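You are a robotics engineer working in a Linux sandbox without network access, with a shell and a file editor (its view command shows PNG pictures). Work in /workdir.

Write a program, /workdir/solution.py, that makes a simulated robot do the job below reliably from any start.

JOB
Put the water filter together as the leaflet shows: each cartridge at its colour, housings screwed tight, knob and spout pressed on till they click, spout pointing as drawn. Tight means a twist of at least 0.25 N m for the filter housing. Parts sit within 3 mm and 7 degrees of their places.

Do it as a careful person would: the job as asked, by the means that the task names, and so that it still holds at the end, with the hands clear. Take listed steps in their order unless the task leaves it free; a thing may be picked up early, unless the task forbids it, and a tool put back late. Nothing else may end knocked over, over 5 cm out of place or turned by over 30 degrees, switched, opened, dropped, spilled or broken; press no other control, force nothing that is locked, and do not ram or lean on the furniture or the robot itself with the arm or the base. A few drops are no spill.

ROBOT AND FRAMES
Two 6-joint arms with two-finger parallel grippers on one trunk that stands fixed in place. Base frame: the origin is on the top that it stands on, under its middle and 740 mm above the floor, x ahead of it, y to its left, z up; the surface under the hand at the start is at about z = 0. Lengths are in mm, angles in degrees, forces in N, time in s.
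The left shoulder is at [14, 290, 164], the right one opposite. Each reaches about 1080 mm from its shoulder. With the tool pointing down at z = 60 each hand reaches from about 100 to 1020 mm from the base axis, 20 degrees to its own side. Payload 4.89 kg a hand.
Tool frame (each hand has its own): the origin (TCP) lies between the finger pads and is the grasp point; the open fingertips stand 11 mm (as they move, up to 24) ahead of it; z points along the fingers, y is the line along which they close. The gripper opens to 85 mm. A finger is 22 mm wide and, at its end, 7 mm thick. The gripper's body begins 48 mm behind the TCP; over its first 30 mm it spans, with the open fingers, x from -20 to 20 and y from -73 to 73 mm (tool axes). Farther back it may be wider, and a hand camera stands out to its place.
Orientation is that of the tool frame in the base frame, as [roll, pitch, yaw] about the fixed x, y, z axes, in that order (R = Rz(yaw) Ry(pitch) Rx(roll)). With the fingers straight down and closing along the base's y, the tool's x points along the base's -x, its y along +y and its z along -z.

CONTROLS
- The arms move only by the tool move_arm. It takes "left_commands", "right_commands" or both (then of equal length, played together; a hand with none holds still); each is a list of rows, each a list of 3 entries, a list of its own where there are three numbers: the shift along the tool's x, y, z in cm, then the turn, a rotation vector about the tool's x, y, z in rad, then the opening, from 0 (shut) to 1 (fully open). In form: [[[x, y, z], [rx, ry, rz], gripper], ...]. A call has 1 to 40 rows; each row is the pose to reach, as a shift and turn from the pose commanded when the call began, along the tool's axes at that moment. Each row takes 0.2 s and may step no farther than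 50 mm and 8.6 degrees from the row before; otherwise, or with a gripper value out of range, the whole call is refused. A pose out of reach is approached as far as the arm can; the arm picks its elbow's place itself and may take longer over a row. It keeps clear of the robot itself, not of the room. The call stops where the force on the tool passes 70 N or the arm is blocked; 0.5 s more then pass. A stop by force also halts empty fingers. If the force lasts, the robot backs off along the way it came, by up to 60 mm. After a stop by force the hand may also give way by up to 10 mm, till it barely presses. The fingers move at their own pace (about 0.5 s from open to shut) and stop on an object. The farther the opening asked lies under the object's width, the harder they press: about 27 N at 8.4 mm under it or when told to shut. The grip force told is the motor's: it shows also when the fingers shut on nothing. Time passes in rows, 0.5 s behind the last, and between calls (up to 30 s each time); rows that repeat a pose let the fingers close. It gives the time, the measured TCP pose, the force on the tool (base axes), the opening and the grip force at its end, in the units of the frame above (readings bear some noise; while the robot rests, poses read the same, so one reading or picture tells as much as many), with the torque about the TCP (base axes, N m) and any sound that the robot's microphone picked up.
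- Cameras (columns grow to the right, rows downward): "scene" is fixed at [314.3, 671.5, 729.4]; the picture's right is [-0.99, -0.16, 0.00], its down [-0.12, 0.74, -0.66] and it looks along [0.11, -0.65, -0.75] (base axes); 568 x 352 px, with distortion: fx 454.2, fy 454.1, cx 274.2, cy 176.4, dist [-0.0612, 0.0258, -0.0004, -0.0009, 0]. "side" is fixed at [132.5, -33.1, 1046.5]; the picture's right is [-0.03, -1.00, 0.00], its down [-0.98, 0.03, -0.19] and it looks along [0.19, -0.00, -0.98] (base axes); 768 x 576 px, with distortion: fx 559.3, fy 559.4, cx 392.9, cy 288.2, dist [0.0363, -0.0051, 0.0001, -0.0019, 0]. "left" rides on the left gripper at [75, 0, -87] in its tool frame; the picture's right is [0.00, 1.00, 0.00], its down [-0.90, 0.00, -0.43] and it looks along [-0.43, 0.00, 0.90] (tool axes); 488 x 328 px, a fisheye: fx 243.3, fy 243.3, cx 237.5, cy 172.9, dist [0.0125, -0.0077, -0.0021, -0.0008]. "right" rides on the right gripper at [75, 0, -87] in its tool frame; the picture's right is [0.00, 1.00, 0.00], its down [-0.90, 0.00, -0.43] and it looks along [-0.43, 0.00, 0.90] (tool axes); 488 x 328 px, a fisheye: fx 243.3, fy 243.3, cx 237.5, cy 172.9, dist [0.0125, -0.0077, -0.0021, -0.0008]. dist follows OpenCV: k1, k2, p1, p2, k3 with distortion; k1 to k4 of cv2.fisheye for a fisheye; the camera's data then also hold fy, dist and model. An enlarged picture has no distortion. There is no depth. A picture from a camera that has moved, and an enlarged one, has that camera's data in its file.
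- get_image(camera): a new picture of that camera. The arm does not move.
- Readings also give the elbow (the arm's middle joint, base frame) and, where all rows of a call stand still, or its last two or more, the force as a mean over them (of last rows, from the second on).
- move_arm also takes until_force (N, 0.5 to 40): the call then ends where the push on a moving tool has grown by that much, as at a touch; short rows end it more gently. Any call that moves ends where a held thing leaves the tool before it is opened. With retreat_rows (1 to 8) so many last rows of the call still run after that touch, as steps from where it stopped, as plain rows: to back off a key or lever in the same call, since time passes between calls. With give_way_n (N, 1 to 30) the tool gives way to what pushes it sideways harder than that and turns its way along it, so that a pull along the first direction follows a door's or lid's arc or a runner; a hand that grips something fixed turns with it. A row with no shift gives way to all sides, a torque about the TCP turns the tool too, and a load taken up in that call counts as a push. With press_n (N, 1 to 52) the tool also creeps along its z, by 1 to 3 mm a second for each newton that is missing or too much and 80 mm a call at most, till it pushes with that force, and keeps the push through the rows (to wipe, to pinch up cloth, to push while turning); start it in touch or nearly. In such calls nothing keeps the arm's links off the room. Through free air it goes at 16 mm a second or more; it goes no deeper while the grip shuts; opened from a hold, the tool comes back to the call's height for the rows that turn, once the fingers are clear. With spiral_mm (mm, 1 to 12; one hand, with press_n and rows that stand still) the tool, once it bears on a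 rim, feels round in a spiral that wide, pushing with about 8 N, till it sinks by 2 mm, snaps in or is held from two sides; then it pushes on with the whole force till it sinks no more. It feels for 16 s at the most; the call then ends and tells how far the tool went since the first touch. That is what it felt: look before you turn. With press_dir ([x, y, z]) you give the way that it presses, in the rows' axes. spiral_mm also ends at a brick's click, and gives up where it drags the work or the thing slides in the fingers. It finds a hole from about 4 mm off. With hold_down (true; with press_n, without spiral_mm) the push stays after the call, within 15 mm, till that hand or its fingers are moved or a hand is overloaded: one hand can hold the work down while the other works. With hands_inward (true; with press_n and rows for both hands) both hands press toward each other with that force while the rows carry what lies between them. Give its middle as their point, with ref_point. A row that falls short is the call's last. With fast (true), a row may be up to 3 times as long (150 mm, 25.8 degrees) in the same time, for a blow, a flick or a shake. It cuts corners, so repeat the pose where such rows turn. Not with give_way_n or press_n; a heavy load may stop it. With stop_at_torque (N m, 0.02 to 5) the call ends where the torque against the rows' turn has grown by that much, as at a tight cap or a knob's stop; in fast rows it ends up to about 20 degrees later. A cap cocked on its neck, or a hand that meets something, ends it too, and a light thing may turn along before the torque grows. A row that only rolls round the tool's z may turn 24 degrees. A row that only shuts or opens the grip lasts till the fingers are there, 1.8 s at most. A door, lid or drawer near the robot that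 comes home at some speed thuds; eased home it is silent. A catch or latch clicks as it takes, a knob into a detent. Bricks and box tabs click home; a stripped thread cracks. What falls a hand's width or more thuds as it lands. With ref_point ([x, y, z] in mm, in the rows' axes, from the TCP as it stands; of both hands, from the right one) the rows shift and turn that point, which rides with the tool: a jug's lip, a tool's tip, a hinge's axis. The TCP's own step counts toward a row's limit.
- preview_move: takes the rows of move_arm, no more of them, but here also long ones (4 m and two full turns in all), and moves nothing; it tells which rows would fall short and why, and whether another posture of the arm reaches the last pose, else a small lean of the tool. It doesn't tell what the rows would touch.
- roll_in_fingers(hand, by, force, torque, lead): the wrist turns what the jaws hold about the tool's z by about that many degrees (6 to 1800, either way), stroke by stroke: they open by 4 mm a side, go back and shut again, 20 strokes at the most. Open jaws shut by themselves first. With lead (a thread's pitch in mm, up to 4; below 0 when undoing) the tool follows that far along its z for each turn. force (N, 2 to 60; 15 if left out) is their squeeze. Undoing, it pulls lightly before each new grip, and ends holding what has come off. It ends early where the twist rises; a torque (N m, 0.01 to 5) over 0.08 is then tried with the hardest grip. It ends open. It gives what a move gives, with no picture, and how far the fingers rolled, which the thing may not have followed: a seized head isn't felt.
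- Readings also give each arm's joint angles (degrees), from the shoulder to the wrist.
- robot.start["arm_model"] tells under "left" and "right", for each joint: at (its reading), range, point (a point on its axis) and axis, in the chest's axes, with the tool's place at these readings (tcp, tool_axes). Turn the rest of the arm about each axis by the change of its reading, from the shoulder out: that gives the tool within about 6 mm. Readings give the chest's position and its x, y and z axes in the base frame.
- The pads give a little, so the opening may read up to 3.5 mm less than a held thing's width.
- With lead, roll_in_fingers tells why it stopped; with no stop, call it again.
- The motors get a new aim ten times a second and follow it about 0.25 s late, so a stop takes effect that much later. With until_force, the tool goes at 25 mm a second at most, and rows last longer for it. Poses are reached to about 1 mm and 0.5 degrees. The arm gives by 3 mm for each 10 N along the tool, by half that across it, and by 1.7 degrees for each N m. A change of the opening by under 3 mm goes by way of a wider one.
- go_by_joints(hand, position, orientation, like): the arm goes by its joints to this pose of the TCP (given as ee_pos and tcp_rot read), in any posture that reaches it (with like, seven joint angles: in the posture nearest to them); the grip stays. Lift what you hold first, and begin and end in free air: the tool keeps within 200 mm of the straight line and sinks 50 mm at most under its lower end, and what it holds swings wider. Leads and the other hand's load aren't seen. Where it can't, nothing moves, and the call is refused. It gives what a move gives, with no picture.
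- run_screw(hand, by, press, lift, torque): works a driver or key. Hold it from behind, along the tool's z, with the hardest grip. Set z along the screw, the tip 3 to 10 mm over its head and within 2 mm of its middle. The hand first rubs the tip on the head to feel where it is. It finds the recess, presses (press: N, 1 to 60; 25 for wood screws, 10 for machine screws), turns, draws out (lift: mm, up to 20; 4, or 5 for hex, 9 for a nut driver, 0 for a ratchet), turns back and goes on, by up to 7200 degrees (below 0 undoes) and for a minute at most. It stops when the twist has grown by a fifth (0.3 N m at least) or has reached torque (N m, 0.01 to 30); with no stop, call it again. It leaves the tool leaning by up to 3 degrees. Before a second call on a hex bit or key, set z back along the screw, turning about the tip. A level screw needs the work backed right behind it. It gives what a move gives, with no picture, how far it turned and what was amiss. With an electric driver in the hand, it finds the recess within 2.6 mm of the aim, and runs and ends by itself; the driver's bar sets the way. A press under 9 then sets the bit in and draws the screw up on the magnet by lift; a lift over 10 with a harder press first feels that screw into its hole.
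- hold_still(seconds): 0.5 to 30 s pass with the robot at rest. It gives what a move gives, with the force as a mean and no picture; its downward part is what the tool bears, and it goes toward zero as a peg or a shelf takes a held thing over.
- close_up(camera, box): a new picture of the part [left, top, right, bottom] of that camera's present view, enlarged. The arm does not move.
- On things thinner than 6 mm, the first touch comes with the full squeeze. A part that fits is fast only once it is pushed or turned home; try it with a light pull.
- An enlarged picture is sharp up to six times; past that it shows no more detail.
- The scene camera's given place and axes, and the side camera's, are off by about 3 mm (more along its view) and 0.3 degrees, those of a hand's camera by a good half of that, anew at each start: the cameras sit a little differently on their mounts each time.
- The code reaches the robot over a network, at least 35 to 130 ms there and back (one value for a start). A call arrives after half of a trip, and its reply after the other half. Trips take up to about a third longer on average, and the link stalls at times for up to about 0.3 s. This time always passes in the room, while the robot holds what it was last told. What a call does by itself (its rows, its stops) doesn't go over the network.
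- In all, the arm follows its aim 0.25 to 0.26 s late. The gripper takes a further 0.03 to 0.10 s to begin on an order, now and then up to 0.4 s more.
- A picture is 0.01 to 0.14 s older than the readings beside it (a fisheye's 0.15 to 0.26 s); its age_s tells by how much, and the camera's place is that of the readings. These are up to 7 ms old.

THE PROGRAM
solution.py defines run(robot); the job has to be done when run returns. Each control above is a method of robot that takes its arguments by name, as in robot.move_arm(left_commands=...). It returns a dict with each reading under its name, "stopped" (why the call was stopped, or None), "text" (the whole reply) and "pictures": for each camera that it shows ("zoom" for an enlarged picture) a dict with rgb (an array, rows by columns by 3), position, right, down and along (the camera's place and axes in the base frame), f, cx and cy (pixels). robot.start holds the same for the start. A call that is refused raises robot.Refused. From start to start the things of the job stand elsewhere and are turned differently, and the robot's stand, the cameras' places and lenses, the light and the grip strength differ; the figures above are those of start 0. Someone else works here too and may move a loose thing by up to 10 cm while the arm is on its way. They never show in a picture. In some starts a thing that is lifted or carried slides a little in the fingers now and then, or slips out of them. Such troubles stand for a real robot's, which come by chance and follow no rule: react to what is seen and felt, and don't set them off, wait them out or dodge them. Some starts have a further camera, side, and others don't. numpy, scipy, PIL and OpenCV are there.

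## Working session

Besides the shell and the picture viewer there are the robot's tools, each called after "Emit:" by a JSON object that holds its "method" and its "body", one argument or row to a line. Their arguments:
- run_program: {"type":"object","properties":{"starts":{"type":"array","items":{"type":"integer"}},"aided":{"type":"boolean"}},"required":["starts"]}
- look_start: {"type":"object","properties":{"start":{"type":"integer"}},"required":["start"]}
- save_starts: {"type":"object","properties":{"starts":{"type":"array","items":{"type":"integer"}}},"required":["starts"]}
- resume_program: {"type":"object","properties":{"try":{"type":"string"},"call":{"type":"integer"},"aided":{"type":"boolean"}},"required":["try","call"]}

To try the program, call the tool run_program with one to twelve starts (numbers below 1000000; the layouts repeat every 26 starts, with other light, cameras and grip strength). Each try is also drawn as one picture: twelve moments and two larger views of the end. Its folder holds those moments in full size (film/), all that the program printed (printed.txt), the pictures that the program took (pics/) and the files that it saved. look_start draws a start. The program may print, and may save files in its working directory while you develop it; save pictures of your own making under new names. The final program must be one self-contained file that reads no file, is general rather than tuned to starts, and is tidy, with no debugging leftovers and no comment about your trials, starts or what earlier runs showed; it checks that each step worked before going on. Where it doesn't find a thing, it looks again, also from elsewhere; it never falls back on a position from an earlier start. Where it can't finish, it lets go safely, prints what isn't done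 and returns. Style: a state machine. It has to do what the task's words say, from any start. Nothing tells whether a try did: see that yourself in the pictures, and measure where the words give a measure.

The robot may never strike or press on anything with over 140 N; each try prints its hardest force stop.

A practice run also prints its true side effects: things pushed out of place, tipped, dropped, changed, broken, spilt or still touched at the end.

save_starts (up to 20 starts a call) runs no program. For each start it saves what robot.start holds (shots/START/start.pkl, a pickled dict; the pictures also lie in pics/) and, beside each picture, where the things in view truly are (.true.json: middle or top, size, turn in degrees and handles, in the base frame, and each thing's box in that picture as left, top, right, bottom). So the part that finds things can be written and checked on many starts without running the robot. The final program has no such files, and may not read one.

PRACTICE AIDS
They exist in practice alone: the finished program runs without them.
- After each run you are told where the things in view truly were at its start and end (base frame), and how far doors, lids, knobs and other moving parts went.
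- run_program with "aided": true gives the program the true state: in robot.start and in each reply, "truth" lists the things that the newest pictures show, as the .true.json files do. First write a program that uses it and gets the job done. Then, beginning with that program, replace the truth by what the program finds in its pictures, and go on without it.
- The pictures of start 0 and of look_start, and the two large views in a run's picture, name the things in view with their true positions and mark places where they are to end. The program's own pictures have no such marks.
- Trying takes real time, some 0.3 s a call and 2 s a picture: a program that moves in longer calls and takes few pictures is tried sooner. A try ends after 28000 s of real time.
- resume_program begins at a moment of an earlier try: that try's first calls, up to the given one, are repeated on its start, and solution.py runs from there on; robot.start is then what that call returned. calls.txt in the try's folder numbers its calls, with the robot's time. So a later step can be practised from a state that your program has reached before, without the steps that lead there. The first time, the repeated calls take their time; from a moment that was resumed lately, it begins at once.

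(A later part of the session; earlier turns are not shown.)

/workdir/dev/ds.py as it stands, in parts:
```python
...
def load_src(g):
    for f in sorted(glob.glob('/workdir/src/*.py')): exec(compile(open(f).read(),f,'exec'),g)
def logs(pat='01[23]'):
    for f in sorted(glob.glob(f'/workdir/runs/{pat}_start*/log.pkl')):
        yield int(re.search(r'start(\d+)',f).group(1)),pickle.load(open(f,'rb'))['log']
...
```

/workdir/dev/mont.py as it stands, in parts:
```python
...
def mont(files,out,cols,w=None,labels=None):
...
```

```bash
cd /workdir && cat src/a_head.py src/b_kin.py src/c_parts.py
```

```text
"""Assemble the water filter: seals, cartridges, housings, knob and spout, in the leaflet's order.

Everything is located with the hand cameras, by fitting the outlines of the known parts to the
pictures. A small planner chooses the arm and the grasp, and a state machine takes one part at a
time from finding it to checking its seat. Lengths are in mm, angles in degrees.
"""
from dataclasses import dataclass
from functools import cached_property
from itertools import islice, product, takewhile

import cv2
import numpy as np
from scipy.ndimage import gaussian_filter1d
from scipy.spatial.transform import Rotation

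# ---------------------------------------------------------------------------------------------
# Geometry
# ---------------------------------------------------------------------------------------------

X, Y, UP = np.eye(3)
TOOL_DOWN = np.diag([-1.0, 1.0, -1.0])


def vec(*values):
    return np.array(values, float)


def norm(v):
    return np.linalg.norm(v, axis=-1)


def unit(v):
    return v / np.maximum(norm(v), 1e-9)[..., None]


def turn(axis, degrees):
    return Rotation.from_rotvec(np.radians(degrees) * axis).as_matrix()


def turn_vector(matrix):
    return Rotation.from_matrix(matrix).as_rotvec()


def turn_angle(matrix):
    return np.degrees(norm(turn_vector(matrix)))


def turn_onto(a, b):
    """The smallest rotation that takes direction a to direction b."""
    axis = np.cross(a, b)
    angle = np.degrees(np.arctan2(norm(axis), a @ b))
    return turn(unit(axis) if norm(axis) > 1e-9 else X, angle)


def heading(v):
    return np.degrees(np.arctan2(v[1], v[0]))


def wrap(degrees):
    return (degrees + 180) % 360 - 180


def circle(radius, z, count=48):
    a = np.linspace(0, 2 * np.pi, count, endpoint=False)
    return np.stack([radius * np.cos(a), radius * np.sin(a), np.full(count, z)], axis=1)


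def corners(xs, ys, zs):
    return np.array(list(product(xs, ys, zs)), float)


class Pose:
    """A frame: its origin p and its axes, the columns of R."""

    def __init__(self, p=(0, 0, 0), R=np.eye(3)):
        self.p, self.R = np.array(p, float), R

    def __matmul__(self, other):
        return Pose(self(other.p), self.R @ other.R)

    def __call__(self, points):
        return np.asarray(points) @ self.R.T + self.p

    def inverse(self):
        return Pose(-self.R.T @ self.p, self.R.T)

    def shifted(self, shift):
        return Pose(self.p + shift, self.R)

    def raised(self, height):
        return self.shifted(height * UP)

    @property
    def axis(self):
        return self.R[:, 2]

    @property
    def tilt(self):
        return np.degrees(np.arccos(np.clip(self.R[2, 2], -1, 1)))


def nudge(values):
    """The pose for a shift and a rotation vector in degrees."""
    return Pose(values[:3], Rotation.from_rotvec(np.radians(values[3:])).as_matrix())


def upright(point, yaw=0):
    return Pose(point, turn(UP, yaw))


def tool_pose(point, yaw, lean=0):
    """The tool pointing down, leaning about its closing line and then turned about the vertical."""
    return Pose(point, turn(UP, yaw) @ turn(Y, -lean) @ TOOL_DOWN)


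class Solid:
    """A box (three half sizes) or a cylinder (radius and half length) about a pose.

    Its hull, the points that make up its outline, may be given where it has rounded edges.
    """

    def __init__(self, pose, half, colour=None, hull=None):
        self.pose, self.half, self.colour = pose, vec(*half), colour
        if hull is None and len(half) == 2:
            hull = np.r_[circle(half[0], -half[1]), circle(half[0], half[1])]
        self.hull = pose(corners(*np.outer(half, (-1, 1))) if hull is None else hull)

    def distance(self, points):
        d = np.abs(self.pose.inverse()(points))
        if len(self.half) == 2:
            d = np.stack([np.hypot(d[..., 0], d[..., 1]), d[..., 2]], axis=-1)
        d = d - self.half
        return norm(np.maximum(d, 0)) + np.minimum(d.max(axis=-1), 0)

    def hides(self, eye, points, margin):
        """Which points lie behind the solid, grown by a margin, as seen from the eye."""
        local, half = self.pose.inverse(), self.half + margin
        start = local(eye)
        way = local(points) - start + 1e-9
        flat = slice(0, 3) if len(half) == 3 else slice(-1, None)
        ends = np.stack([(sign * half[flat] - start[flat]) / way[:, flat] for sign in (-1, 1)])
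        enter, leave = ends.min(axis=0).max(axis=1), ends.max(axis=0).min(axis=1)
        if len(half) == 2:
            square = (way[:, :2] ** 2).sum(axis=1)
            nearest = -(way[:, :2] @ start[:2]) / square
            inside = nearest ** 2 - (start[:2] @ start[:2] - half[0] ** 2) / square
            chord = np.sign(inside) * np.sqrt(np.abs(inside))
            enter, leave = np.maximum(enter, nearest - chord), np.minimum(leave, nearest + chord)
        return (enter < leave) & (leave > 0) & (enter < 1)


def rod(a, b, radius, colour=None):
    a, b = vec(*a), vec(*b)
    return Solid(Pose((a + b) / 2, turn_onto(UP, unit(b - a))), (radius, norm(b - a) / 2), colour)


def post(bottom, top, radius, colour=None, at=(0, 0), taper=(0, 0)):
    """An upright cylinder, whose top tapers over a height and by a width."""
    half = (top - bottom) / 2
    hull = np.r_[circle(radius, -half), circle(radius, half - taper[0]), circle(radius - taper[1], half)]
    return Solid(Pose((*at, bottom + half)), (radius, half), colour, hull)


def slab(length, width, height, colour=None, rounding=0):
    """A box on the table, with rounded edges."""
    half = vec(length, width, height) / 2
    ball = np.concatenate([circle(np.cos(a), np.sin(a), 16) for a in np.radians(np.arange(-75, 76, 15))])
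    hull = np.sign(ball + 1e-6) * (half - rounding) + rounding * ball
    hull = np.r_[hull, np.sign(ball - 1e-6) * (half - rounding) + rounding * ball]
    return Solid(Pose((0, 0, half[2])), half, colour, hull)


# ---------------------------------------------------------------------------------------------
# The robot's shape
# ---------------------------------------------------------------------------------------------

SHOULDER_Z, UPPER_ARM, FOREARM, WRIST_SIDE, WRIST_LINK, TOOL_LENGTH = 164, 425, 392, 134, 100, 242
JOINT_LOW = vec(-168, -93, 8, -64, 22, -171)
JOINT_HIGH = vec(168, 110, 162, 271, 158, 171)
FULL_GAP = 85
CAMERA = Pose((75, 0, -87), turn(Y, -25.55) @ turn(UP, 90))
MAST = [post(0, 46, 50), Solid(Pose((-28, 0, 96)), (102, 28, 15)), rod((-7, 0, 50), (-195, 0, 930), 22)]


def fingertip(gap):
    """How far the fingertips stand ahead of the TCP."""
    return np.sqrt(57.2 ** 2 - (gap / 2 - 5) ** 2) - 32.6


def hand_spheres(gap):
    """The gripper and its camera as rows of x, y, z and radius, in the tool frame."""
    half, tip = gap / 2, fingertip(gap)
    finger = [(x, half + 3.5, tip - 3.5, 3.5) for x in (-8, 0, 8)]
    finger += [(x, half + 5, tip - 12, 5.5) for x in (-6, 6)]
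    finger += [(x, half + 7, tip - back, 7.5) for x in (-4.5, 4.5) for back in (22, 33)]
    finger += [(x, half + out, tip - 50, 12) for x in (-6, 6) for out in (8, 22)]
    finger += [(x, 39 + half / 2, tip - 68, 15) for x in (-5, 5)]
    finger += [(x, 22 + half / 2, tip - 66, 15) for x in (-7, 7)]
    finger += [(x, 54 + half / 8, tip - 88, 16) for x in (-5, 5)]
    finger += [(0, 12, -70, 23), (0, 32, -72, 23), (0, 28, -92, 23)]
    body = [(0, 0, z, 41) for z in (-125, -155, -185)]
    body += [(-42, 0, -100, 23), (55, 0, -112, 14), (82, 0, -97, 24)]
    return np.array(finger + [(x, -y, z, r) for x, y, z, r in finger] + body)


class Kinematics:
    """One arm's joints and links. The left arm is the mirror image of the right one."""

    def __init__(self, side, base):
        self.mirror = vec(1, 1 if side == "right" else -1, 1)
        self.base = vec(base[0], base[1], 0)

    def joints(self, pose):
        """The elbow-up joint angles for a tool pose, or None where it is out of reach."""
        R = pose.R * np.outer(self.mirror, self.mirror)
        wrist = self.mirror * (pose.p - self.base) - TOOL_LENGTH * R[:, 2]
        radius = np.hypot(wrist[0], wrist[1])
        if radius <= WRIST_SIDE:
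            return None
        pan = np.arctan2(wrist[1], wrist[0]) - np.arcsin(WRIST_SIDE / radius)
        out, side = vec(np.cos(pan), np.sin(pan), 0), vec(-np.sin(pan), np.cos(pan), 0)
        link = unit(np.cross(R[:, 2], side))
        ahead, above = (wrist - WRIST_LINK * link) @ out, wrist[2] - WRIST_LINK * link[2] - SHOULDER_Z
        cosine = (ahead ** 2 + above ** 2 - UPPER_ARM ** 2 - FOREARM ** 2) / (2 * UPPER_ARM * FOREARM)
        if abs(cosine) > 1:
            return None
        elbow = np.arccos(cosine)
        lift = np.arctan2(ahead, above) - np.arctan2(FOREARM * np.sin(elbow), UPPER_ARM + FOREARM * cosine)
        roll = np.arctan2(R[:, 2] @ np.cross(R[:, 0], link), -link @ R[:, 0])
        return np.degrees([pan, lift, elbow, lift + elbow + np.arctan2(link[2], link @ out),
                           np.arccos(R[:, 2] @ side), roll])

    def reach(self, pose):
        """Like joints, but also None where a joint would be near its end."""
        q = self.joints(pose)
        return q if q is not None and np.all((q > JOINT_LOW) & (q < JOINT_HIGH)) else None

    def chain(self, qs):
        """For rows of joint angles: the axes and joints of the arm, and the tool's place and axes."""
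        pan, lift, elbow, pitch, swing, roll = np.radians(np.atleast_2d(qs)).T[:, :, None]
        out, side = np.cos(pan) * X + np.sin(pan) * Y, np.cos(pan) * Y - np.sin(pan) * X
        bend, slope = lift + elbow, pitch - lift - elbow
        joint2 = SHOULDER_Z * UP + 0 * out
        joint3 = joint2 + UPPER_ARM * (np.sin(lift) * out + np.cos(lift) * UP)
        joint4 = joint3 + FOREARM * (np.sin(bend) * out + np.cos(bend) * UP)
        link = np.cos(slope) * out + np.sin(slope) * UP
        z = np.cos(swing) * side + np.sin(swing) * np.cross(side, link)
        x = -np.cos(roll) * link - np.sin(roll) * np.cross(z, link)
        m = self.mirror
        side, link, x, z = m * side, m * link, m * x, m * z
        joints = [self.base + m * joint for joint in (joint2, joint3, joint4)]
        tcp = joints[2] + WRIST_SIDE * side + WRIST_LINK * link + TOOL_LENGTH * z
        return side, link, joints, tcp, np.stack([x, np.cross(z, x), z], axis=-1)

    def poses(self, qs):
        return [Pose(p, R) for p, R in zip(*self.chain(qs)[3:])]

    def spheres(self, qs, hand):
        """Centres and radii of spheres that fill the arm's groups of links, for rows of joint angles."""
        side, link, (shoulder, elbow, wrist), tcp, R = self.chain(qs)
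        corner = wrist + WRIST_SIDE * side

        def row(a, b, radius, count):
            return [(a + (b - a) * t, radius) for t in np.linspace(0, 1, count)]

        def group(items):
            return np.stack([c for c, _ in items], axis=1), np.array([r for _, r in items], float)

        return {
            "shoulder": group([(shoulder - 160 * UP, 80)] + row(shoulder - 110 * UP, shoulder + 10 * UP, 66, 4)
                              + row(shoulder + 50 * side, shoulder + 158 * side, 60, 4)),
            "upper arm": group(row(shoulder + 138 * side, elbow + 138 * side, 52, 11)
                               + row(elbow + 27 * side, elbow + 147 * side, 58, 4)),
            "forearm": group(row(elbow + 7 * side, wrist + 7 * side, 42, 11)
                             + row(wrist - 13 * side, wrist + 70 * side, 42, 3)),
            "wrist": group(row(corner - 10 * link, corner + 60 * link, 42, 3)
                           + row(tcp - 262 * R[..., 2], tcp - 215 * R[..., 2], 42, 2)),
            "hand": (tcp[:, None] + np.einsum("nij,kj->nki", R, hand[:, :3]), hand[:, 3]),
        }


def sphere_gap(a, b):
    """The least distance between two groups of spheres, for each row of joint angles."""
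    (ca, ra), (cb, rb) = a, b
    squares = (ca ** 2).sum(-1)[:, :, None] + (cb ** 2).sum(-1)[:, None] - 2 * ca @ cb.transpose(0, 2, 1)
    return (np.sqrt(np.maximum(squares, 0)) - ra[:, None] - rb).min(axis=(1, 2))


# ---------------------------------------------------------------------------------------------
# The things on the table. Each has its origin in the middle of its foot, with z up.
# ---------------------------------------------------------------------------------------------

@dataclass(eq=False)
class Kind:
    name: str
    solids: list
    width: float = 0    # between the pads
    grip: float = 0     # height at which it is held
    seat: float = 0     # height of its foot when it is home
    entry: float = 0    # height of the rim that its foot has to pass on the way there
    hole: Solid = None  # through which the table shows

    @property
    def colour(self):
        return self.solids[0].colour

    @property
    def height(self):
        return max(solid.hull[:, 2].max() for solid in self.solids)


def gooseneck():
    bend = np.radians(np.linspace(0, 180, 9))
    line = [(0, 0, 52)] + [(31 - 31 * np.cos(a), 0, 126 + 31 * np.sin(a)) for a in bend] + [(62, 0, 109)]
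    return [rod(a, b, 5, "chrome") for a, b in zip(line, line[1:])]


# On the base, x runs from the inlet to the tap and y to the rear.
NECKS = [(-120, 0), (-35, 0), (50, 0)]
STEM, SOCKET = (138, -28), (138, 24)
BASE = Kind("base", [slab(339.5, 105, 31.5, "white", 6)]
            + [post(31, 47, 23, at=neck) for neck in NECKS]
            + [post(47, 63, 6.4, "grey", neck, taper=(3.5, 2)) for neck in NECKS]
            + [post(35, 47.5, 4.4, "yellow", STEM, taper=(1.5, 1.5)), post(31, 35, 11.5, at=STEM),
               post(31, 59, 11.5, at=SOCKET),
               rod((-140, 52, 16), (-140, 69, 16), 7)])
LEAFLET = Kind("leaflet", [Solid(Pose((0, 0, 0), turn(X, 59)) @ Pose((0, 157, -75)), (211, 157, 75))])
BOARD = Kind("seal board", [slab(230, 70, 12, "brown"), slab(220, 36, 18)])
HOLDER = Kind("spout holder", [slab(80, 80, 12, "brown"), post(12, 46, 15, "brown")])

SEAL = Kind("seal", [post(0, 4, 28, "red")], width=56, grip=18, seat=31, entry=47, hole=post(1.9, 2.1, 23.5))
CARTRIDGES = [Kind(f"{colour} cartridge", [post(0, 90, 18, colour)], width=36, grip=85, seat=47, entry=63)
              for colour in ("yellow", "black", "green")]
CLEAR_TUBE = post(12, 87, 25)
HOUSING = Kind("housing", [post(0, 12, 27, "blue"), CLEAR_TUBE, post(87, 117, 27.2, "blue")],
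               width=55, grip=107, seat=34.6, entry=47, hole=post(11.9, 12.1, 24))
KNOB = Kind("knob", [post(0, 24, 13, "black")], width=26, grip=31, seat=35, entry=48)
SPOUT = Kind("spout", [post(26, 48, 10.5, "chrome"), post(0, 26, 6, "chrome")] + gooseneck(),
             width=10, grip=142, seat=33, entry=59)


@dataclass(eq=False)
class Thing:
    kind: Kind
    pose: Pose

    @property
    def middle(self):
        return self.pose(self.kind.height / 2 * UP)

    def distance(self, points):
        local = self.pose.inverse()(points)
        return np.min([solid.distance(local) for solid in self.kind.solids], axis=0)

    def hides(self, eye, points, margin):
        local = self.pose.inverse()
        return np.any([solid.hides(local(eye), local(points), margin) for solid in self.kind.solids], axis=0)

    def spheres(self):
        """Rows of x, y, z and radius that fill a thing made of cylinders."""
        rows = []
        for solid in self.kind.solids:
            radius, half = solid.half
            span = max(half - radius / 2, 0)
            rows += [(*self.pose(solid.pose(z * UP)), radius)
                     for z in np.linspace(-span, span, 1 + int(np.ceil(span / radius)))]
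        return np.array(rows)
```

```bash
cd /workdir && cat src/d_vision.py src/e_arm.py
```

```text
# ---------------------------------------------------------------------------------------------
# Seeing
# ---------------------------------------------------------------------------------------------

TABLE_AREA = vec(-100, -560), vec(760, 680)
FISHEYE_CIRCLE = 268


def ramp(values, low, high):
    return np.clip((values - low) / (high - low), 0, 1)


def sample(image, pixels):
    pixels = np.asarray(pixels, np.float32)
    return cv2.remap(image, pixels[..., 0], pixels[..., 1], cv2.INTER_LINEAR, borderMode=cv2.BORDER_REPLICATE)


def paint(mask, polygon, value=1):
    cv2.fillPoly(mask, [np.round(np.clip(polygon, -5000, 5000) * 16).astype(np.int32)], value, shift=4)


class View:
    """A hand camera's picture, with the place from which it was taken."""

    def __init__(self, picture, mount, robot_spheres, cast=None):
        axes = Rotation.from_matrix(np.transpose([picture[name] for name in ("right", "down", "along")]))
        self.tool = Pose(picture["position"], axes.as_matrix()) @ CAMERA.inverse()
        self.mount = mount
        self.rgb = picture["rgb"].astype(np.float32)
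        self.size = vec(*self.rgb.shape[1::-1])
        self.focal, self.centre = picture["f"], vec(picture["cx"], picture["cy"]) - 0.5
        self.is_fisheye = picture.get("model") == "fisheye"
        self.angles = np.linspace(0, 1.5, 1500)
        powers = self.angles[:, None] ** vec(1, 3, 5, 7, 9)
        self.radii = powers @ vec(1, *picture["dist"]) if self.is_fisheye else np.tan(self.angles)
        self.radii = np.maximum.accumulate(self.radii)
        self.blind = self.robot_mask(robot_spheres)
        self.light = np.log(cv2.GaussianBlur(self.rgb, (0, 0), 0.6) + 4)
        self.cast = self.table_colour() if cast is None else cast
        self.shades = {}

    @property
    def pose(self):
        return self.tool @ self.mount

    def pixels(self, points):
        """Where points given in the camera's frame appear."""
        aside = np.maximum(np.hypot(points[..., 0], points[..., 1]), 1e-9)
        radius = np.interp(np.arctan2(aside, points[..., 2]), self.angles, self.radii)
        return self.centre + self.focal * (radius / aside)[..., None] * points[..., :2]

    def project(self, points):
        return self.pixels(self.pose.inverse()(points))

    def onto(self, pixels, height):
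        """The points at this height that the pixels show."""
        flat = (pixels - self.centre) / self.focal
        angle = np.interp(norm(flat), self.radii, self.angles)[..., None]
        ray = np.concatenate([np.sin(angle) * unit(flat), np.cos(angle)], axis=-1) @ self.pose.R.T
        return self.pose.p + ray * ((height - self.pose.p[2]) / np.minimum(ray[..., 2:], -0.01))

    def scale(self, point):
        """Pixels per mm at a point."""
        return self.focal / norm(point - self.pose.p)

    def shows(self, pixels):
        within = np.clip(pixels, 2, self.size - 3)
        column, row = np.moveaxis(within.round().astype(int), -1, 0)
        return np.all(within == pixels, axis=-1) & (self.blind[row, column] == 0)

    def robot_mask(self, spheres):
        """Where the robot, or the lens's rim, covers the table."""
        mask = np.zeros(self.rgb.shape[:2], np.uint8)
        if self.is_fisheye:
            mask = cv2.circle(mask + 1, tuple(self.centre.round().astype(int)), FISHEYE_CIRCLE, 0, -1)
        for centre, radius in zip(self.pose.inverse()(spheres[:, :3]), spheres[:, 3]):
            distance = norm(centre)
            if centre[2] > 0.3 * distance and distance > 1.6 * radius:
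                rim = circle(radius, np.sqrt(distance ** 2 - radius ** 2), 20)
                paint(mask, self.pixels(rim @ turn_onto(UP, centre / distance).T))
        for solid in MAST:
            paint(mask, self.silhouette(solid, Pose()))
        return mask

    def table_colour(self):
        """The table's red and blue against its green, which tells the colour of the light."""
        pixels = self.project(corners(np.linspace(130, 480, 30), np.linspace(-330, 480, 40), [0]))
        light = sample(self.light, pixels[None, self.shows(pixels)])[0]
        return np.median(light[:, ::2] - light[:, 1:2], axis=0)

    def shade(self, colour):
        """How much each pixel looks like this colour: 0 for not at all, 1 for clearly."""
        if colour not in self.shades:
            bright = self.light.mean(axis=2)
            red, blue = np.moveaxis(self.light[..., ::2] - self.light[..., 1:2] - self.cast, 2, 0)
            if colour == "black":
                span = int(min(self.focal * 80 / self.pose.p[2], 300))
                seen = np.where(self.blind, np.median(bright[self.blind == 0]), bright)
                around = cv2.morphologyEx(seen, cv2.MORPH_CLOSE, np.ones((span, span), np.uint8))
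                shade = ramp(around - bright, 0.15, 0.75) * ramp(np.hypot(red - 0.09, blue + 0.06), 0.32, 0.16)
            else:
                shade = {"yellow": lambda: ramp(-blue - np.abs(red), 0.05, 0.3),
                         "green": lambda: ramp(np.minimum(-red, -blue), 0.1, 0.3),
                         "blue": lambda: ramp(blue - red, 0.1, 0.45) * ramp(blue, 0, 0.1),
                         "red": lambda: ramp(red, 0.38, 0.68),
                         "brown": lambda: ramp(red, 0.14, 0.32) * ramp(-blue - red, 0.2, 0.05),
                         "white": lambda: 2 * bright + 3 * (red - blue),
                         "grey": lambda: -2 * bright}[colour]()
            self.shades[colour] = shade.astype(np.float32)
        return self.shades[colour]

    def outline(self, solid, placed, spacing=4):
        """Points along the outline of a solid, whose frame is `placed` in the camera's frame."""
        facing = Pose(R=turn_onto(UP, unit(placed(solid.pose.p)))).inverse()
        points = facing(placed(solid.hull))
        flat = points[:, :2] / np.maximum(points[:, 2:], 1)
        order = cv2.convexHull(flat.astype(np.float32), returnPoints=False).ravel()
        loop = solid.hull[np.r_[order, order[0]]]
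        way = np.r_[0, np.cumsum(norm(np.diff(self.pixels(placed(loop)), axis=0)) + 1e-6)]
        stops = np.linspace(0, way[-1], int(np.clip(way[-1] / spacing, 16, 240)), endpoint=False)
        points, onward = (np.stack([np.interp(stops + step, way, column, period=way[-1]) for column in loop.T], 1)
                          for step in (0, 0.5))
        along = unit(self.pixels(placed(onward)) - self.pixels(placed(points)))
        return points, along[:, ::-1] * (1, -1)

    def silhouette(self, solid, pose):
        placed = self.pose.inverse() @ pose
        return self.pixels(placed(self.outline(solid, placed, 3)[0]))

    def edges(self, pixels, normals, colour, reach):
        """Along each normal: how far out the part's edge lies, and how clear it is (0 to 1)."""
        blur = 0.9 if self.is_fisheye else 1.5
        steps = np.arange(-np.ceil(reach + 3 * blur), np.ceil(reach + 3 * blur) + 0.1, 0.5)
        lines = pixels[:, None] + steps[:, None] * normals[:, None]
        contrast = norm(gaussian_filter1d(sample(self.rgb, lines), 1.6 * blur, axis=1, order=1)) * 5 * blur
        if colour == "chrome":
            fall = contrast / 70
        else:
            fall = -gaussian_filter1d(sample(self.shade(colour), lines), 2 * blur, axis=1, order=1) * 6 * blur
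        liking = np.tanh(fall) * np.exp(-0.5 * (steps / reach) ** 2) * (np.abs(steps) <= reach) * self.shows(lines)
        rows, rough = np.arange(len(pixels)), liking.argmax(axis=1)
        close = np.abs(steps - steps[rough, None]) <= 1.2 * blur
        best = np.clip((contrast * close).argmax(axis=1), 1, len(steps) - 2)
        before, peak, after = (contrast[rows, best + i] for i in (-1, 0, 1))
        between = np.clip((after - before) / np.maximum(2 * (2 * peak - before - after), 1e-6), -1, 1)
        return steps[best] + 0.5 * between, ramp(fall[rows, rough], 0.08, 0.45) * (liking[rows, rough] > 0)


@dataclass
class Fit:
    pose: Pose
    mount: Pose
    support: float      # the share of the visible outline that lies on edges
    doubt: np.ndarray   # the standard deviations of the shift and the turn


def visible_outline(view, kind, placed, others, spacing):
    """The coloured outline of a thing, without what the robot or other things hide."""
    eye, in_room = placed.inverse().p, view.pose @ placed
    for solid in kind.solids:
        if solid.colour is None:
            continue
        points, normals = view.outline(solid, placed, spacing)
        pixels = view.pixels(placed(points))
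        free = view.shows(pixels) & view.shows(pixels + 2 * normals)
        nearer = points + 3 * unit(eye - points)
        for piece in kind.solids:
            if piece is not solid and piece is not CLEAR_TUBE:
                free &= ~piece.hides(eye, points - 8 * unit(eye - points) if piece.colour == solid.colour else nearer, 0)
        for thing in others:
            free &= ~thing.hides(view.pose.p, in_room(points + 9 * unit(eye - points)), 2)
        if free.any():
            yield solid.colour, points[free], pixels[free], normals[free]


def fit(views, thing, spread, reach, others=(), held=False, mount_spread=(0,) * 6):
    """Move a thing, and if asked the camera's mount, until its outline lies on the pictures' edges.

    `spread` tells how far it may shift and turn: about its middle along the base's axes or, when
    it is held, about the TCP along the tool's. The first search for edges goes `reach` mm wide.
    """
    pivot = Pose() if held else Pose(thing.middle)
    scale = vec(*spread, *mount_spread)
    active = np.eye(12)[scale > 0] * scale

    def poses(x):
        values = x @ active
        return pivot @ nudge(values[:6]) @ pivot.inverse() @ thing.pose, views[0].mount @ nudge(values[6:])

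    def placed(view, pose, mount):
        return (mount if held else view.tool @ mount).inverse() @ pose

    def find_marks(x, reach):
        for view in views:
            here = placed(view, *poses(x))
            density = view.focal / norm(here(thing.kind.height / 2 * UP))
            for colour, points, pixels, normals in visible_outline(view, thing.kind, here, others,
                                                                   3 if view.is_fisheye else 6):
                offsets, clarity = view.edges(pixels, normals, colour, max(reach * density, 2))
                yield view, points, pixels + offsets[:, None] * normals, normals, clarity, max(0.6, 0.2 * density)

    def misses(x):
        now = poses(x)
        return np.concatenate([((view.pixels(placed(view, *now)(points)) - found) * normals).sum(axis=1) / noise
                               for view, points, found, normals, _, noise in marks])

    x = np.zeros(len(active))
    for width in (reach, reach / 2, reach / 4, 0.8):
        marks = list(find_marks(x, width))
        if not marks:
            return Fit(thing.pose, views[0].mount, 0, scale[:6])
        clarity = np.concatenate([mark[4] for mark in marks])
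        slopes = np.stack([misses(x + 0.01 * e) - misses(x - 0.01 * e) for e in np.eye(len(x))], axis=1) / 0.02
        for slack in (2 + width, 1.5 + width / 2, 1.5 + width / 4, 1.5):
            miss = misses(x)
            weight = 0.25 * clarity / (1 + (miss / slack) ** 2) ** 2
            information = slopes.T @ (slopes * weight[:, None]) + np.eye(len(x))
            x = x - np.linalg.solve(information, slopes.T @ (weight * miss) + x)
    support = np.mean((np.abs(misses(x)) < 2) * clarity)
    return Fit(*poses(x), support, (np.sqrt(np.diag(np.linalg.inv(information))) @ active)[:6])


def find_plate(view, colour, length, width, height, yaws, sides=(1, 1, 1, 1), others=()):
    """The level rectangle at this height whose edges stand out best, and their share that shows.

    `sides` weighs its front, rear, left and right edge.
    """
    cell, size, best = 3, 440, (-1, None)
    middle = np.r_[np.mean(TABLE_AREA, axis=0), height]
    steps = cell * (np.arange(size) - size / 2)
    grid = middle + np.stack(np.meshgrid(steps, steps, [0]), axis=-1)[:, :, 0]
    pixels = view.project(grid)
    free = view.shows(pixels) & np.all((grid[..., :2] > TABLE_AREA[0]) & (grid[..., :2] < TABLE_AREA[1]), axis=-1)
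    for thing in others:
        free &= thing.distance(grid) > 12
    plan = cv2.GaussianBlur(sample(view.shade(colour), pixels), (0, 0), 0.8)
    rises = np.stack([cv2.Sobel(plan, cv2.CV_32F, *order) / 2 * free for order in ((1, 0), (0, 1))], axis=-1)
    half_length, half_width = round(length / 2 / cell), round(width / 2 / cell)
    for yaw in yaws:
        spin = cv2.getRotationMatrix2D((size / 2, size / 2), float(yaw), 1)
        turned = cv2.warpAffine(rises, spin, (size, size)) @ turn(UP, yaw)[:2, :2].astype(np.float32)
        ends, flanks = np.moveaxis(turned / (norm(turned)[..., None] + 0.15), 2, 0)
        ends, flanks = (cv2.boxFilter(image ** 3, -1, box, normalize=False, borderType=cv2.BORDER_CONSTANT)
                        for image, box in ((ends, (1, 2 * half_width + 1)), (flanks, (2 * half_length + 1, 1))))
        score = (sides[0] * np.roll(flanks, half_width, 0) - sides[1] * np.roll(flanks, -half_width, 0)
                 + sides[2] * np.roll(ends, half_length, 1) - sides[3] * np.roll(ends, -half_length, 1))
        score /= 2 * np.dot(sides, (half_length, half_length, half_width, half_width))
        row, column = np.unravel_index(score.argmax(), score.shape)
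        if score[row, column] > best[0]:
            place = upright(middle * (1, 1, 0), yaw)((steps[column], steps[row], 0))
            best = score[row, column], upright(place, yaw)
    return best


def resting_height(point, others):
    """The height of the base, the board or the table under a point."""
    for thing in others:
        if thing.kind in (BASE, BOARD) and thing.kind.solids[0].distance(thing.pose.inverse()(point) * (1, 1, 0)) < 3:
            return 31 if thing.kind is BASE else 18
    return 0


def postures(kind):
    """The ways in which a part can rest, with its middle over the origin."""
    yield Pose()
    if kind is not SEAL:
        lying = Pose((0, 0, kind.width / 2), turn(Y, 90)) @ Pose((0, 0, -kind.height / 2))
        yield from (upright((0, 0, 0), yaw) @ lying for yaw in range(0, 360 if kind is HOUSING else 180, 15))


def match(view, thing, free, reach):
    """Slide a part to where its colour fills its silhouette and stops there; also tell how well."""
    kind = thing.kind
    shapes = [view.silhouette(solid, thing.pose) for solid in kind.solids]
    density = view.scale(thing.middle)
    band, slide = int(np.clip(4 * density, 2, 6)), int(reach * density)
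    low = np.floor(np.concatenate(shapes).min(axis=0)).astype(int) - band - 1
    high = np.ceil(np.concatenate(shapes).max(axis=0)).astype(int) + band + 2
    inside, whole = np.zeros((2, *(high - low)[::-1]), np.uint8)
    for solid, shape in zip(kind.solids, shapes):
        paint(whole, shape - low)
        if solid.colour:
            paint(inside, shape - low)
        if kind.hole and solid is kind.solids[0]:
            paint(inside, view.silhouette(kind.hole, thing.pose) - low, 0)
    whole = inside if kind is SEAL else whole
    around = cv2.dilate(whole, cv2.getStructuringElement(cv2.MORPH_ELLIPSE, (2 * band + 1,) * 2)) - whole
    crop = np.float32([[1, 0, slide - low[0]], [0, 1, slide - low[1]]]), tuple(high - low + 2 * slide)
    shade, free = (cv2.warpAffine(image, *crop) for image in (view.shade(kind.colour) * free, free))
    means = []
    for region in (inside, around):
        total, count = (cv2.matchTemplate(image, np.float32(region), cv2.TM_CCORR) for image in (shade, free))
        means.append(total / np.maximum(count, 0.7 * region.sum() + 1))
    score = means[0] - means[1]
    shift = vec(*np.unravel_index(score.argmax(), score.shape))[::-1] - slide
    centre = thing.pose(kind.solids[-1].pose.p)
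    moved = view.onto(view.project(centre) + shift, centre[2]) - centre
    return float(score.max()), Thing(kind, thing.pose.shifted(moved))


def find_parts(view, kinds, others, near=None, within=0):
    """The loose parts of these kinds that a picture shows, the clearest first."""
    covered = view.blind.copy()
    for thing in others:
        solids = thing.kind.solids[1:] if thing.kind is BASE else thing.kind.solids
        for solid in solids if thing.kind not in (LEAFLET, BOARD, HOLDER, SEAL) else ():
            paint(covered, view.silhouette(solid, thing.pose))
    free = np.float32(covered == 0)

    def is_possible(point):
        on_table = np.all((point[:2] > TABLE_AREA[0]) & (point[:2] < TABLE_AREA[1]))
        hidden = any(thing.hides(view.pose.p, point[None], 0)[0]
                     for thing in others if thing.kind is LEAFLET)
        return on_table and not hidden and (near is None or norm((point - near)[:2]) < within)

    found = []
    for kind in kinds:
        size = kind.width * view.focal / max(view.pose.p[2], 100)
        blurred = cv2.GaussianBlur(view.shade(kind.colour) * free, (0, 0), size / 4)
        peaks = np.argwhere((blurred == cv2.dilate(blurred, np.ones((int(size / 2) | 1,) * 2))) & (blurred > 0.08))
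        peaks = peaks[np.argsort(-blurred[tuple(peaks.T)]), ::-1]
        centre = kind.solids[-1].pose.p
        peaks = [peak for peak in peaks if is_possible(view.onto(peak, centre[2]))][:14]
        for peak in peaks:
            floor = resting_height(view.onto(peak, 25), others)
            guesses = []
            for posture in postures(kind):
                centre = posture(kind.solids[-1].pose.p) + floor * UP
                pose = posture.shifted(view.onto(peak, centre[2]) - centre + floor * UP)
                guesses.append(match(view, Thing(kind, pose), free, 0.7 * kind.width))
                if guesses[0][0] < 0.12:
                    break
            for _, guess in (guesses[0], max(guesses, key=lambda guess: guess[0])):
                found.append(match(view, guess, free, 8))
    kept = []
    for score, thing in sorted(found, key=lambda item: -item[0] + 0.04 * (item[1].pose.tilt > 45)):
        rivals = [other for _, other in kept if other.kind.colour == thing.kind.colour]
        if score > 0.2 and is_possible(thing.middle) and not any(overlap(view, thing, rival) for rival in rivals):
            kept.append((score, thing))
    return kept


def overlap(view, a, b):
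    """Whether two things cover mostly the same part of a picture."""
    masks = np.zeros((2, *view.blind.shape), np.uint8)
    for mask, thing in zip(masks, (a, b)):
        for solid in thing.kind.solids:
            paint(mask, view.silhouette(solid, thing.pose))
    return (masks[0] & masks[1]).sum() > 0.35 * masks.sum(axis=(1, 2)).min()


# ---------------------------------------------------------------------------------------------
# Moving the arms
# ---------------------------------------------------------------------------------------------

ROW_TIME, ROW_SHIFT, ROW_TURN, MOST_ROWS = 0.2, 44, 8, 40
PARKS = [vec(pan, -20, 60, 40, 90, 0) for pan in (45, 0, -45)]
TRAVEL_ROOM = vec(18, 28, 12, 20)   # to the things, the arm itself, the mast and the other arm
WORK_ROOM = vec(2, 18, 0, 10)


class Setback(Exception):
    """A step did not go as it should."""


class Rig:
    """The robot, its latest readings, and the things that are known to stand around it."""

    def __init__(self, robot):
        self.robot, self.reply = robot, robot.start
        self.things = []
        self.arms = [Arm(self, side) for side in ("left", "right")]

    def call(self, control, **arguments):
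        reply = getattr(self.robot, control)(**arguments)
        if "left_ee_pos" in reply:
            self.reply = reply
        return reply


class Arm:
    def __init__(self, rig, side):
        self.rig, self.side = rig, side
        self.kinematics = Kinematics(side, rig.reply["arm_model"][side]["point"][0])
        self.opening = FULL_GAP
        self.load = None    # the held thing, with its pose in the tool frame
        self.mount = CAMERA
        self.calibrated = False

    def reading(self, name):
        return np.array(self.rig.reply[f"{self.side}_{name}"], float)

    @property
    def other(self):
        return next(arm for arm in self.rig.arms if arm is not self)

    @property
    def pose(self):
        return Pose(self.reading("ee_pos"), Rotation.from_euler("xyz", self.reading("tcp_rot"), True).as_matrix())

    @property
    def joints(self):
        return self.kinematics.joints(self.pose)

    @property
    def gap(self):
        return float(self.reading("finger_gap"))

    def spheres(self, qs, gap=None, load=None):
        hand = hand_spheres(self.gap if gap is None else gap)
        return self.kinematics.spheres(qs, hand if load is None else np.r_[hand, load.spheres()])

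    def room(self, qs, gap=None, load=None, ignore=(), other=None):
        """For rows of joint angles: the distances that TRAVEL_ROOM lists."""
        links = self.spheres(qs, gap, load)
        centres, radii = (np.concatenate(items, axis=axis) for items, axis in zip(zip(*links.values()), (1, 0)))
        to_things = (centres[..., 2] - radii)[:, len(links["shoulder"][1]):].min(axis=1) + WORK_ROOM[0]
        for thing in self.rig.things:
            if thing not in ignore:
                to_things = np.minimum(to_things, (thing.distance(centres) - radii).min(axis=1))
        to_itself = np.min([sphere_gap(links[a], links[b]) for a in ("hand", "wrist")
                            for b in ("shoulder", "upper arm")], axis=0)
        to_mast = np.min([(solid.distance(centres) - radii).min(axis=1) for solid in MAST], axis=0)
        others = self.other.spheres(self.other.joints if other is None else other).values()
        to_other = np.min([sphere_gap((centres, radii), group) for group in others], axis=0)
        return np.stack([to_things, to_itself, to_mast, to_other], axis=1)

    def rows(self, poses):
        here = self.pose.inverse()
        steps = [here @ pose for pose in poses]
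        return {f"{self.side}_commands": [[(step.p / 10).tolist(), turn_vector(step.R).tolist(),
                                           self.opening / FULL_GAP] for step in steps]}

    def play(self, poses, **options):
        """Run one call of rows through the poses."""
        reply = self.rig.call("move_arm", **self.rows(poses), **options)
        if reply["stopped"] and not options:
            raise Setback(f"the {self.side} arm was stopped: {reply['stopped']}")
        return reply

    def glide(self, goal, speed=150, rest=0, **options):
        """Move in a straight line, then stand still for some rows."""
        here = self.pose
        shift, twist = goal.p - here.p, turn_vector(here.R.T @ goal.R)
        count = np.ceil(max(norm(shift) / (speed * ROW_TIME), np.degrees(norm(twist)) / ROW_TURN, 1))
        shares = np.linspace(0, 1, min(int(count), MOST_ROWS - rest) + 1)[1:]
        poses = [Pose(here.p + t * shift, here.R @ Rotation.from_rotvec(t * twist).as_matrix()) for t in shares]
        return self.play(poses + rest * [goal], **options)

    def settle(self, goal, within=0.4):
        """Correct the small error that a move leaves."""
        for _ in range(4):
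            if norm(self.pose.p - goal.p) < within and turn_angle(self.pose.R.T @ goal.R) < within:
                break
            self.glide(goal, speed=80)

    def set_fingers(self, opening):
        self.opening = float(np.clip(opening, 0, FULL_GAP))
        return self.play([self.pose])

    def line(self, a, b):
        """Rows of joint angles that lead from a to b in steps that the arm accepts."""
        qs = np.linspace(a, b, 31)
        tcp, axes = self.kinematics.chain(qs)[3:]
        twists = Rotation.from_matrix(axes[:-1].transpose(0, 2, 1) @ axes[1:]).magnitude()
        effort = np.max([norm(np.diff(tcp, axis=0)) / ROW_SHIFT, np.degrees(twists) / ROW_TURN,
                         np.abs(np.diff(qs, axis=0)).max(axis=1) / (1.5 * ROW_TURN)], axis=0)
        spent = np.r_[0, np.cumsum(effort + 1e-6)]
        shares = np.interp(np.linspace(0, spent[-1], int(np.ceil(spent[-1])) + 1), spent, np.linspace(0, 1, 31))
        return a + shares[1:, None] * (b - a)

    def is_clear(self, qs, gap):
        """Whether a path keeps its distance; it may be as close as its ends are, near these."""
        qs = np.r_[qs[:1], np.stack([(qs[:-1] + qs[1:]) / 2, qs[1:]], axis=1).reshape(-1, 6)]
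        room = self.room(qs, gap, self.load)
        way = np.r_[0, np.cumsum(norm(np.diff(self.kinematics.chain(qs)[3], axis=0)))][:, None]
        near_ends = np.minimum(room[0] + 0.06 * way, room[-1] + 0.06 * (way[-1] - way)) - 1.5
        return np.all(room >= np.minimum(TRAVEL_ROOM, near_ends))

    def routes(self, target):
        """Clear paths to these joint angles, the shortest first."""
        kinematics, start = self.kinematics, self.joints
        gap = max(self.gap, self.opening)

        def above(q):
            raised = [kinematics.reach(kinematics.poses(q)[0].raised(height)) for height in (50, 120, 220)]
            return [[]] + [[q] for q in raised if q is not None]

        def through(stops):
            stops = [start, *stops, target]
            return np.concatenate([[start]] + [self.line(a, b) for a, b in zip(stops, stops[1:])])

        rises, drops = above(start), above(target)
        detours = [np.r_[pan, lift, elbow, lift + elbow, 90, (start[5] + target[5]) / 2]
                   for pan in (start[0], (start[0] + target[0]) / 2, target[0], 10)
                   for lift, elbow in ((-20, 100), (10, 65), (-20, 60))]
        for middles in ([[]], [[q] for q in detours]):
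            paths = [through(rise + middle + drop) for rise, middle, drop in product(rises, middles, drops)]
            yield from (path for path in sorted(paths, key=len) if self.is_clear(path, gap))

    def accepts(self, poses):
        """Whether the robot itself finds these poses within its reach."""
        picked = np.unique(np.linspace(0, len(poses) - 1, MOST_ROWS).round().astype(int))
        try:
            reply = self.rig.call("preview_move", **self.rows([poses[i] for i in picked]))
        except self.rig.robot.Refused:
            return False
        return "fall short" not in reply["text"]

    def travel(self, goal, then=()):
        """Go round all that is in the way to a pose, if the poses in `then` can be reached from it."""
        target = self.kinematics.reach(goal)
        if target is None:
            return False
        for path in islice(self.routes(target), 3):
            poses = self.kinematics.poses(path[1:])
            if self.accepts(poses + list(then)):
                self.follow(poses)
                return True
        return False

    def follow(self, poses):
        while poses:
            here = self.pose
            count = len(list(takewhile(lambda pose: turn_angle(here.R.T @ pose.R) < 165, poses[:MOST_ROWS - 2])))
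            leg, poses = poses[:count], poses[count:]
            halfway = Pose((here.p + leg[0].p) / 2,
                           here.R @ Rotation.from_rotvec(turn_vector(here.R.T @ leg[0].R) / 2).as_matrix())
            self.play([halfway] + leg + leg[-1:])
            if norm(self.pose.p - leg[-1].p) > 15:
                raise Setback(f"the {self.side} arm fell short of its path")

    def is_parked(self):
        return any(np.abs(self.joints - park).max() < 5 for park in PARKS)

    def park(self):
        if not self.is_parked() and not any(self.travel(pose) for pose in self.kinematics.poses(PARKS)):
            raise Setback(f"the {self.side} arm finds no way to its resting place")
```

```bash
cd /workdir && cat dev/ds.py dev/t.py dev/exp_survey.py dev/lays.py dev/mont.py dev/build.sh; ls runs runs/012* runs/013*
```

```text
import pickle,glob,sys,re,numpy as np,cv2,json
sys.path.insert(0,'/workdir/dev')
from mont import mont
from lays import things
np.set_printoptions(precision=2,suppress=True,linewidth=180)
def load_src(g):
    for f in sorted(glob.glob('/workdir/src/*.py')): exec(compile(open(f).read(),f,'exec'),g)
def logs(pat='01[23]'):
    for f in sorted(glob.glob(f'/workdir/runs/{pat}_start*/log.pkl')):
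        yield int(re.search(r'start(\d+)',f).group(1)),pickle.load(open(f,'rb'))['log']
def basexy(s):
    T=things(s%26); b=[t['centre'] for t in T if 'base' in t['name']]
    if b: return np.array([b[0][0]-8.5,b[0][1],0])
    h=max([t['centre'] for t in T if 'tall plate' in t['name']]); return np.array([h[0]-93-8.5,h[1]+610,0])
def mkview(g,e,cast=None,mount=None):
    d=e['reply']; S=[]
    for k in('left','right'):
        K=g['Kinematics'](k,(60,420 if k=='left' else -420))
        T=g['Pose'](d[k+'_ee_pos'],g['Rotation'].from_euler('xyz',d[k+'_tcp_rot'],degrees=True).as_matrix())
        if k==e['side']:
            p=e['pic']; T=g['Pose'](p['position'],g['Rotation'].from_matrix(np.array([p['right'],p['down'],p['along']]).T).as_matrix())@g['CAMERA'].inverse()
        for c,r in K.spheres(K.joints(T),g['hand_spheres'](d[k+'_finger_gap'])).values(): S.append(np.c_[c[0],r])
    return g['View'](e['pic'],mount or g['CAMERA'],np.concatenate(S),cast)
def draw(g,v,ths,z=2,blind=True,others=()):
    im=cv2.resize(v.rgb.astype(np.uint8)[...,::-1],None,fx=z,fy=z,interpolation=cv2.INTER_CUBIC)
    if blind:
        cs,_=cv2.findContours(cv2.resize(v.blind,None,fx=z,fy=z,interpolation=cv2.INTER_NEAREST),cv2.RETR_LIST,cv2.CHAIN_APPROX_NONE); cv2.drawContours(im,cs,-1,(255,255,0),1)
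    for t in ths:
        if t.kind.colour is None:
            for so in t.kind.solids: cv2.polylines(im,[np.round((v.silhouette(so,t.pose)+.5)*z-.5).astype(np.int32)],True,(255,0,255),1)
        for col,P,px,n in g['visible_outline'](v,t.kind,v.pose.inverse()@t.pose,others,3):
            for u in px: cv2.circle(im,tuple(np.round(((u+.5)*z-.5)*16).astype(int)),12,(255,0,255),-1,cv2.LINE_AA,4)
    return im
def truth_things(g,s):
    K={'sediment cartridge':g['CARTRIDGES'][0],'carbon cartridge':g['CARTRIDGES'][1],'mineral cartridge':g['CARTRIDGES'][2],'filter housing':g['HOUSING'],'filter tap knob':g['KNOB'],'filter seal':g['SEAL']}
    Thing,upright,Pose=g['Thing'],g['upright'],g['Pose']; out=[Thing(g['BASE'],upright(basexy(s)+[.5,0,0],-90))]; T=things(s%26)
    for t in T:
        c=np.array(t['centre'])
        if t['name'] in K: out.append(Thing(K[t['name']],upright([c[0],c[1],t['foot_top_z'][0]])))
        if t['name']=='water filter leaflet': out.append(Thing(g['LEAFLET'],upright(c*[1,1,0],t['yaw'])@Pose((0,-96,0))))
        if t['name']=='filter spout':
            P=upright([c[0],c[1],20],t['yaw'])@Pose((-28.3,0,0)); out+=[Thing(g['SPOUT'],P),Thing(g['HOLDER'],upright(P.p*[1,1,0],t['yaw']-25))]
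    S=[t for t in T if t['name']=='filter seal']
    out.append(Thing(g['BOARD'],upright(np.mean([t['centre'] for t in S],0)*[1,1,0],S[0]['yaw'])))
    return out
from ds import *
import time
load_src(globals()); G=globals()
ims=[]; KS=[SEAL,*CARTRIDGES,HOUSING,KNOB]
for s,L in logs():
    T=truth_things(G,s); fixed=[t for t in T if t.kind not in KS]; casts={}
    for e in L:
        if e['tag'] not in('survey','cal1'): continue
        v=mkview(G,e,casts.get(e['side'])); casts[e['side']]=v.cast; t0=time.time()
        F=find_parts(v,KS,fixed); out=[]; hit=set()
        for sc,t in F:
            d=[(norm(t.middle-u.middle),id(u)) for u in T if u.kind is t.kind]; d,i=min(d)
            nm=t.kind.name[:2]+('L' if t.pose.tilt>45 else '')
            if d<20: hit.add(i)
            out.append('%s %.2f'%(nm,sc)+('' if d<8 else ' (%.0f)'%d if d<20 else ' FALSE%s'%t.middle[:2].round()))
        miss=[u.kind.name[:2] for u in T if u.kind in KS and id(u) not in hit and v.shows(v.project(u.middle))]
        print(s,e['side'][0],e['tag'],'%.1fs'%(time.time()-t0),', '.join(out),'MISS',miss)
        if s in(1,30) and e['tag']=='survey': ims.append(draw(G,v,[t for _,t in F]+[t for t in fixed if t.kind is LEAFLET]))
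mont(ims[1:3],'/tmp/m.png',2)
import pickle,time
LAYBASE={(661.0, 55.0): [413.0, 30.0], (631.0, 15.0): [413.0, 30.0], (638.0, 146.0): [413.0, 130.0], (619.0, 100.0): [363.0, 80.0], (663.0, 230.0): [413.0, 180.0], (598.0, 225.0): [363.0, 80.0], (560.0, 40.0): [313.0, 80.0], (630.0, 152.0): [413.0, 180.0], (666.0, 119.0): [413.0, 130.0], (657.0, 49.0): [413.0, 30.0], (637.0, 71.0): [413.0, 80.0], (631.0, 14.0): [413.0, 30.0], (629.0, 5.0): [413.0, 30.0], (557.0, 180.0): [313.0, 130.0], (518.0, 181.0): [313.0, 80.0], (607.0, 160.0): [363.0, 80.0], (615.0, 19.0): [363.0, 80.0], (556.0, 54.0): [363.0, 80.0], (669.0, 200.0): [413.0, 180.0], (537.0, 103.0): [313.0, 80.0], (662.0, 141.0): [413.0, 130.0], (616.0, 101.0): [363.0, 80.0], (608.0, 231.0): [363.0, 180.0], (559.0, 190.0): [313.0, 180.0]}
def run(robot):
    t0=time.time()
    rig=Rig(robot); log=[]
    rig.things=[Thing(Kind('unseen',[slab(600,1600,275)]),upright((600,0,0)))]
    truth={}
    def shot(arm,tag,zoom=None):
        if zoom is None: r=rig.call('get_image',camera=arm.side); p=r['pictures'][arm.side]
        else: r=rig.call('close_up',camera=arm.side,box=zoom); p=r['pictures']['zoom']
        for t in r.get('truth',[]): truth[(t['name'],tuple(t['centre']))]=t
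        log.append(dict(tag=tag,side=arm.side,pic=p,reply={k:v for k,v in rig.reply.items() if k not in('pictures','arm_model')},own={k:v for k,v in r.items() if k not in('pictures','arm_model')}))
    L,R=rig.arms
    R.park()
    for arm in (L,R):
        s=1 if arm is L else -1
        assert arm.travel(tool_pose((385,s*190+50,430),0,-15))
        shot(arm,'survey')
        rig.things=[Thing(Kind('unseen',[slab(600,1600,130)]),upright((500,0,0)))]
        for t in truth.values():
            if 'leaflet' in t['name']:
                P=upright(t['centre'][:2]+[0],t['yaw']); rig.things.append(Thing(LEAFLET,P@Pose((0,-96,0))))
            if t['name']=='filter spout': rig.things.append(Thing(Kind('s',[post(0,185,45)]),upright(t['centre'][:2]+[0])))
        b=[LAYBASE[tuple(t['centre'][:2])] for t in truth.values() if t['name']=='water filter leaflet']
        if not b: print('no base'); break
        B=upright((b[0][0]-8,b[0][1],0),-90)
        for k,(x,y,z,yaw) in enumerate([(-40,0,175,-90),(0,-100,190,0),(40,0,175,90)]):
            ok=arm.travel(tool_pose(B((x,y,z)),yaw))
            if not ok: print('no way',k,arm.side)
            if ok:
                shot(arm,f'cal{k}')
                if k!=1: shot(arm,f'calz{k}',[158,40,318,200])
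        arm.park()
    pickle.dump(dict(log=log,truth=list(truth.values())),open('log.pkl','wb'))
    print('real',time.time()-t0,rig.reply['time_s'])
import json,glob,numpy as np,pickle
def things(s):
    T={}
    for f in glob.glob(f'/workdir/shots/{s}/pics/*.true.json'):
        for t in json.load(open(f))['things']: T[(t['name'],tuple(t['centre']))]=t
    return list(T.values())
if __name__=='__main__':
    from collections import Counter
    print(Counter(t['name'] for s in range(26) for t in things(s)))
    for s in range(26):
        T=things(s); print(s,[(t['centre'],t['size']) for t in T if 'base' in t['name'] or 'water filter'==t['name']],[t['centre'] for t in T if 'hoop' in t['name']][:1],len(T))
import sys,cv2,numpy as np
def mont(files,out,cols,w=None,labels=None):
    ims=[cv2.imread(f) if isinstance(f,str) else f for f in files]
    w=w or max(i.shape[1] for i in ims)
    ims=[cv2.resize(i,(w,int(i.shape[0]*w/i.shape[1])),interpolation=cv2.INTER_AREA if w<i.shape[1] else cv2.INTER_CUBIC) for i in ims]
    h=max(i.shape[0] for i in ims)
    rows=(len(ims)+cols-1)//cols
    o=np.zeros((rows*h,cols*w,3),np.uint8)
    for k,i in enumerate(ims):
        o[k//cols*h:k//cols*h+i.shape[0],k%cols*w:k%cols*w+w]=i
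        if labels: cv2.putText(o,str(labels[k]),(k%cols*w+3,k//cols*h+16),0,0.55,(0,0,255),2)
    cv2.imwrite(out,o)
if __name__=='__main__':
    import os
    mont(sys.argv[4:],sys.argv[1],int(sys.argv[2]),int(sys.argv[3]) or None,[os.path.basename(f)[:-4] for f in sys.argv[4:]])
#!/bin/bash
# usage: dev/build.sh [extra files]
cd /workdir; cat src/*.py "$@" > solution.py; python3 -m py_compile solution.py && wc -l solution.py
runs:
003_start0
004_start0
005_start0
006_start0
007_start0
008_start0
009_start0
010_start0
011_start0
012_start1
012_start15
013_start1
013_start12
013_start17
013_start21
013_start25
013_start30
013_start44
013_start9

runs/012_start1:
calls.txt
film
film.png
log.pkl
pics
printed.txt
solution.py

runs/012_start15:
calls.txt
film
film.png
log.pkl
pics
printed.txt
solution.py

runs/013_start1:
calls.txt
film
film.png
log.pkl
pics
printed.txt
solution.py

runs/013_start12:
calls.txt
film
film.png
log.pkl
pics
printed.txt
solution.py

runs/013_start17:
calls.txt
film
film.png
log.pkl
pics
printed.txt
solution.py

runs/013_start21:
calls.txt
film
film.png
log.pkl
pics
printed.txt
solution.py

runs/013_start25:
calls.txt
film
film.png
log.pkl
pics
printed.txt
solution.py

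runs/013_start30:
calls.txt
film
film.png
log.pkl
pics
printed.txt
solution.py

runs/013_start44:
calls.txt
film
film.png
log.pkl
pics
printed.txt
solution.py

runs/013_start9:
calls.txt
film
film.png
log.pkl
pics
printed.txt
solution.py
```

```bash
cd /workdir && cat > dev/t1.py <<'E'
from ds import *
load_src(globals()); G=globals()
ims=[];lab=[]
for s,L in logs():
    for e in L:
        if e['tag']=='survey' and s in (1,21,25): ims.append(e['pic']['rgb'][...,::-1].copy()); lab.append(f"{s}{e['side']}")
mont(ims,'/tmp/m.png',2,780,lab)
E
python3 dev/t1.py
```

```text
(no output)
```

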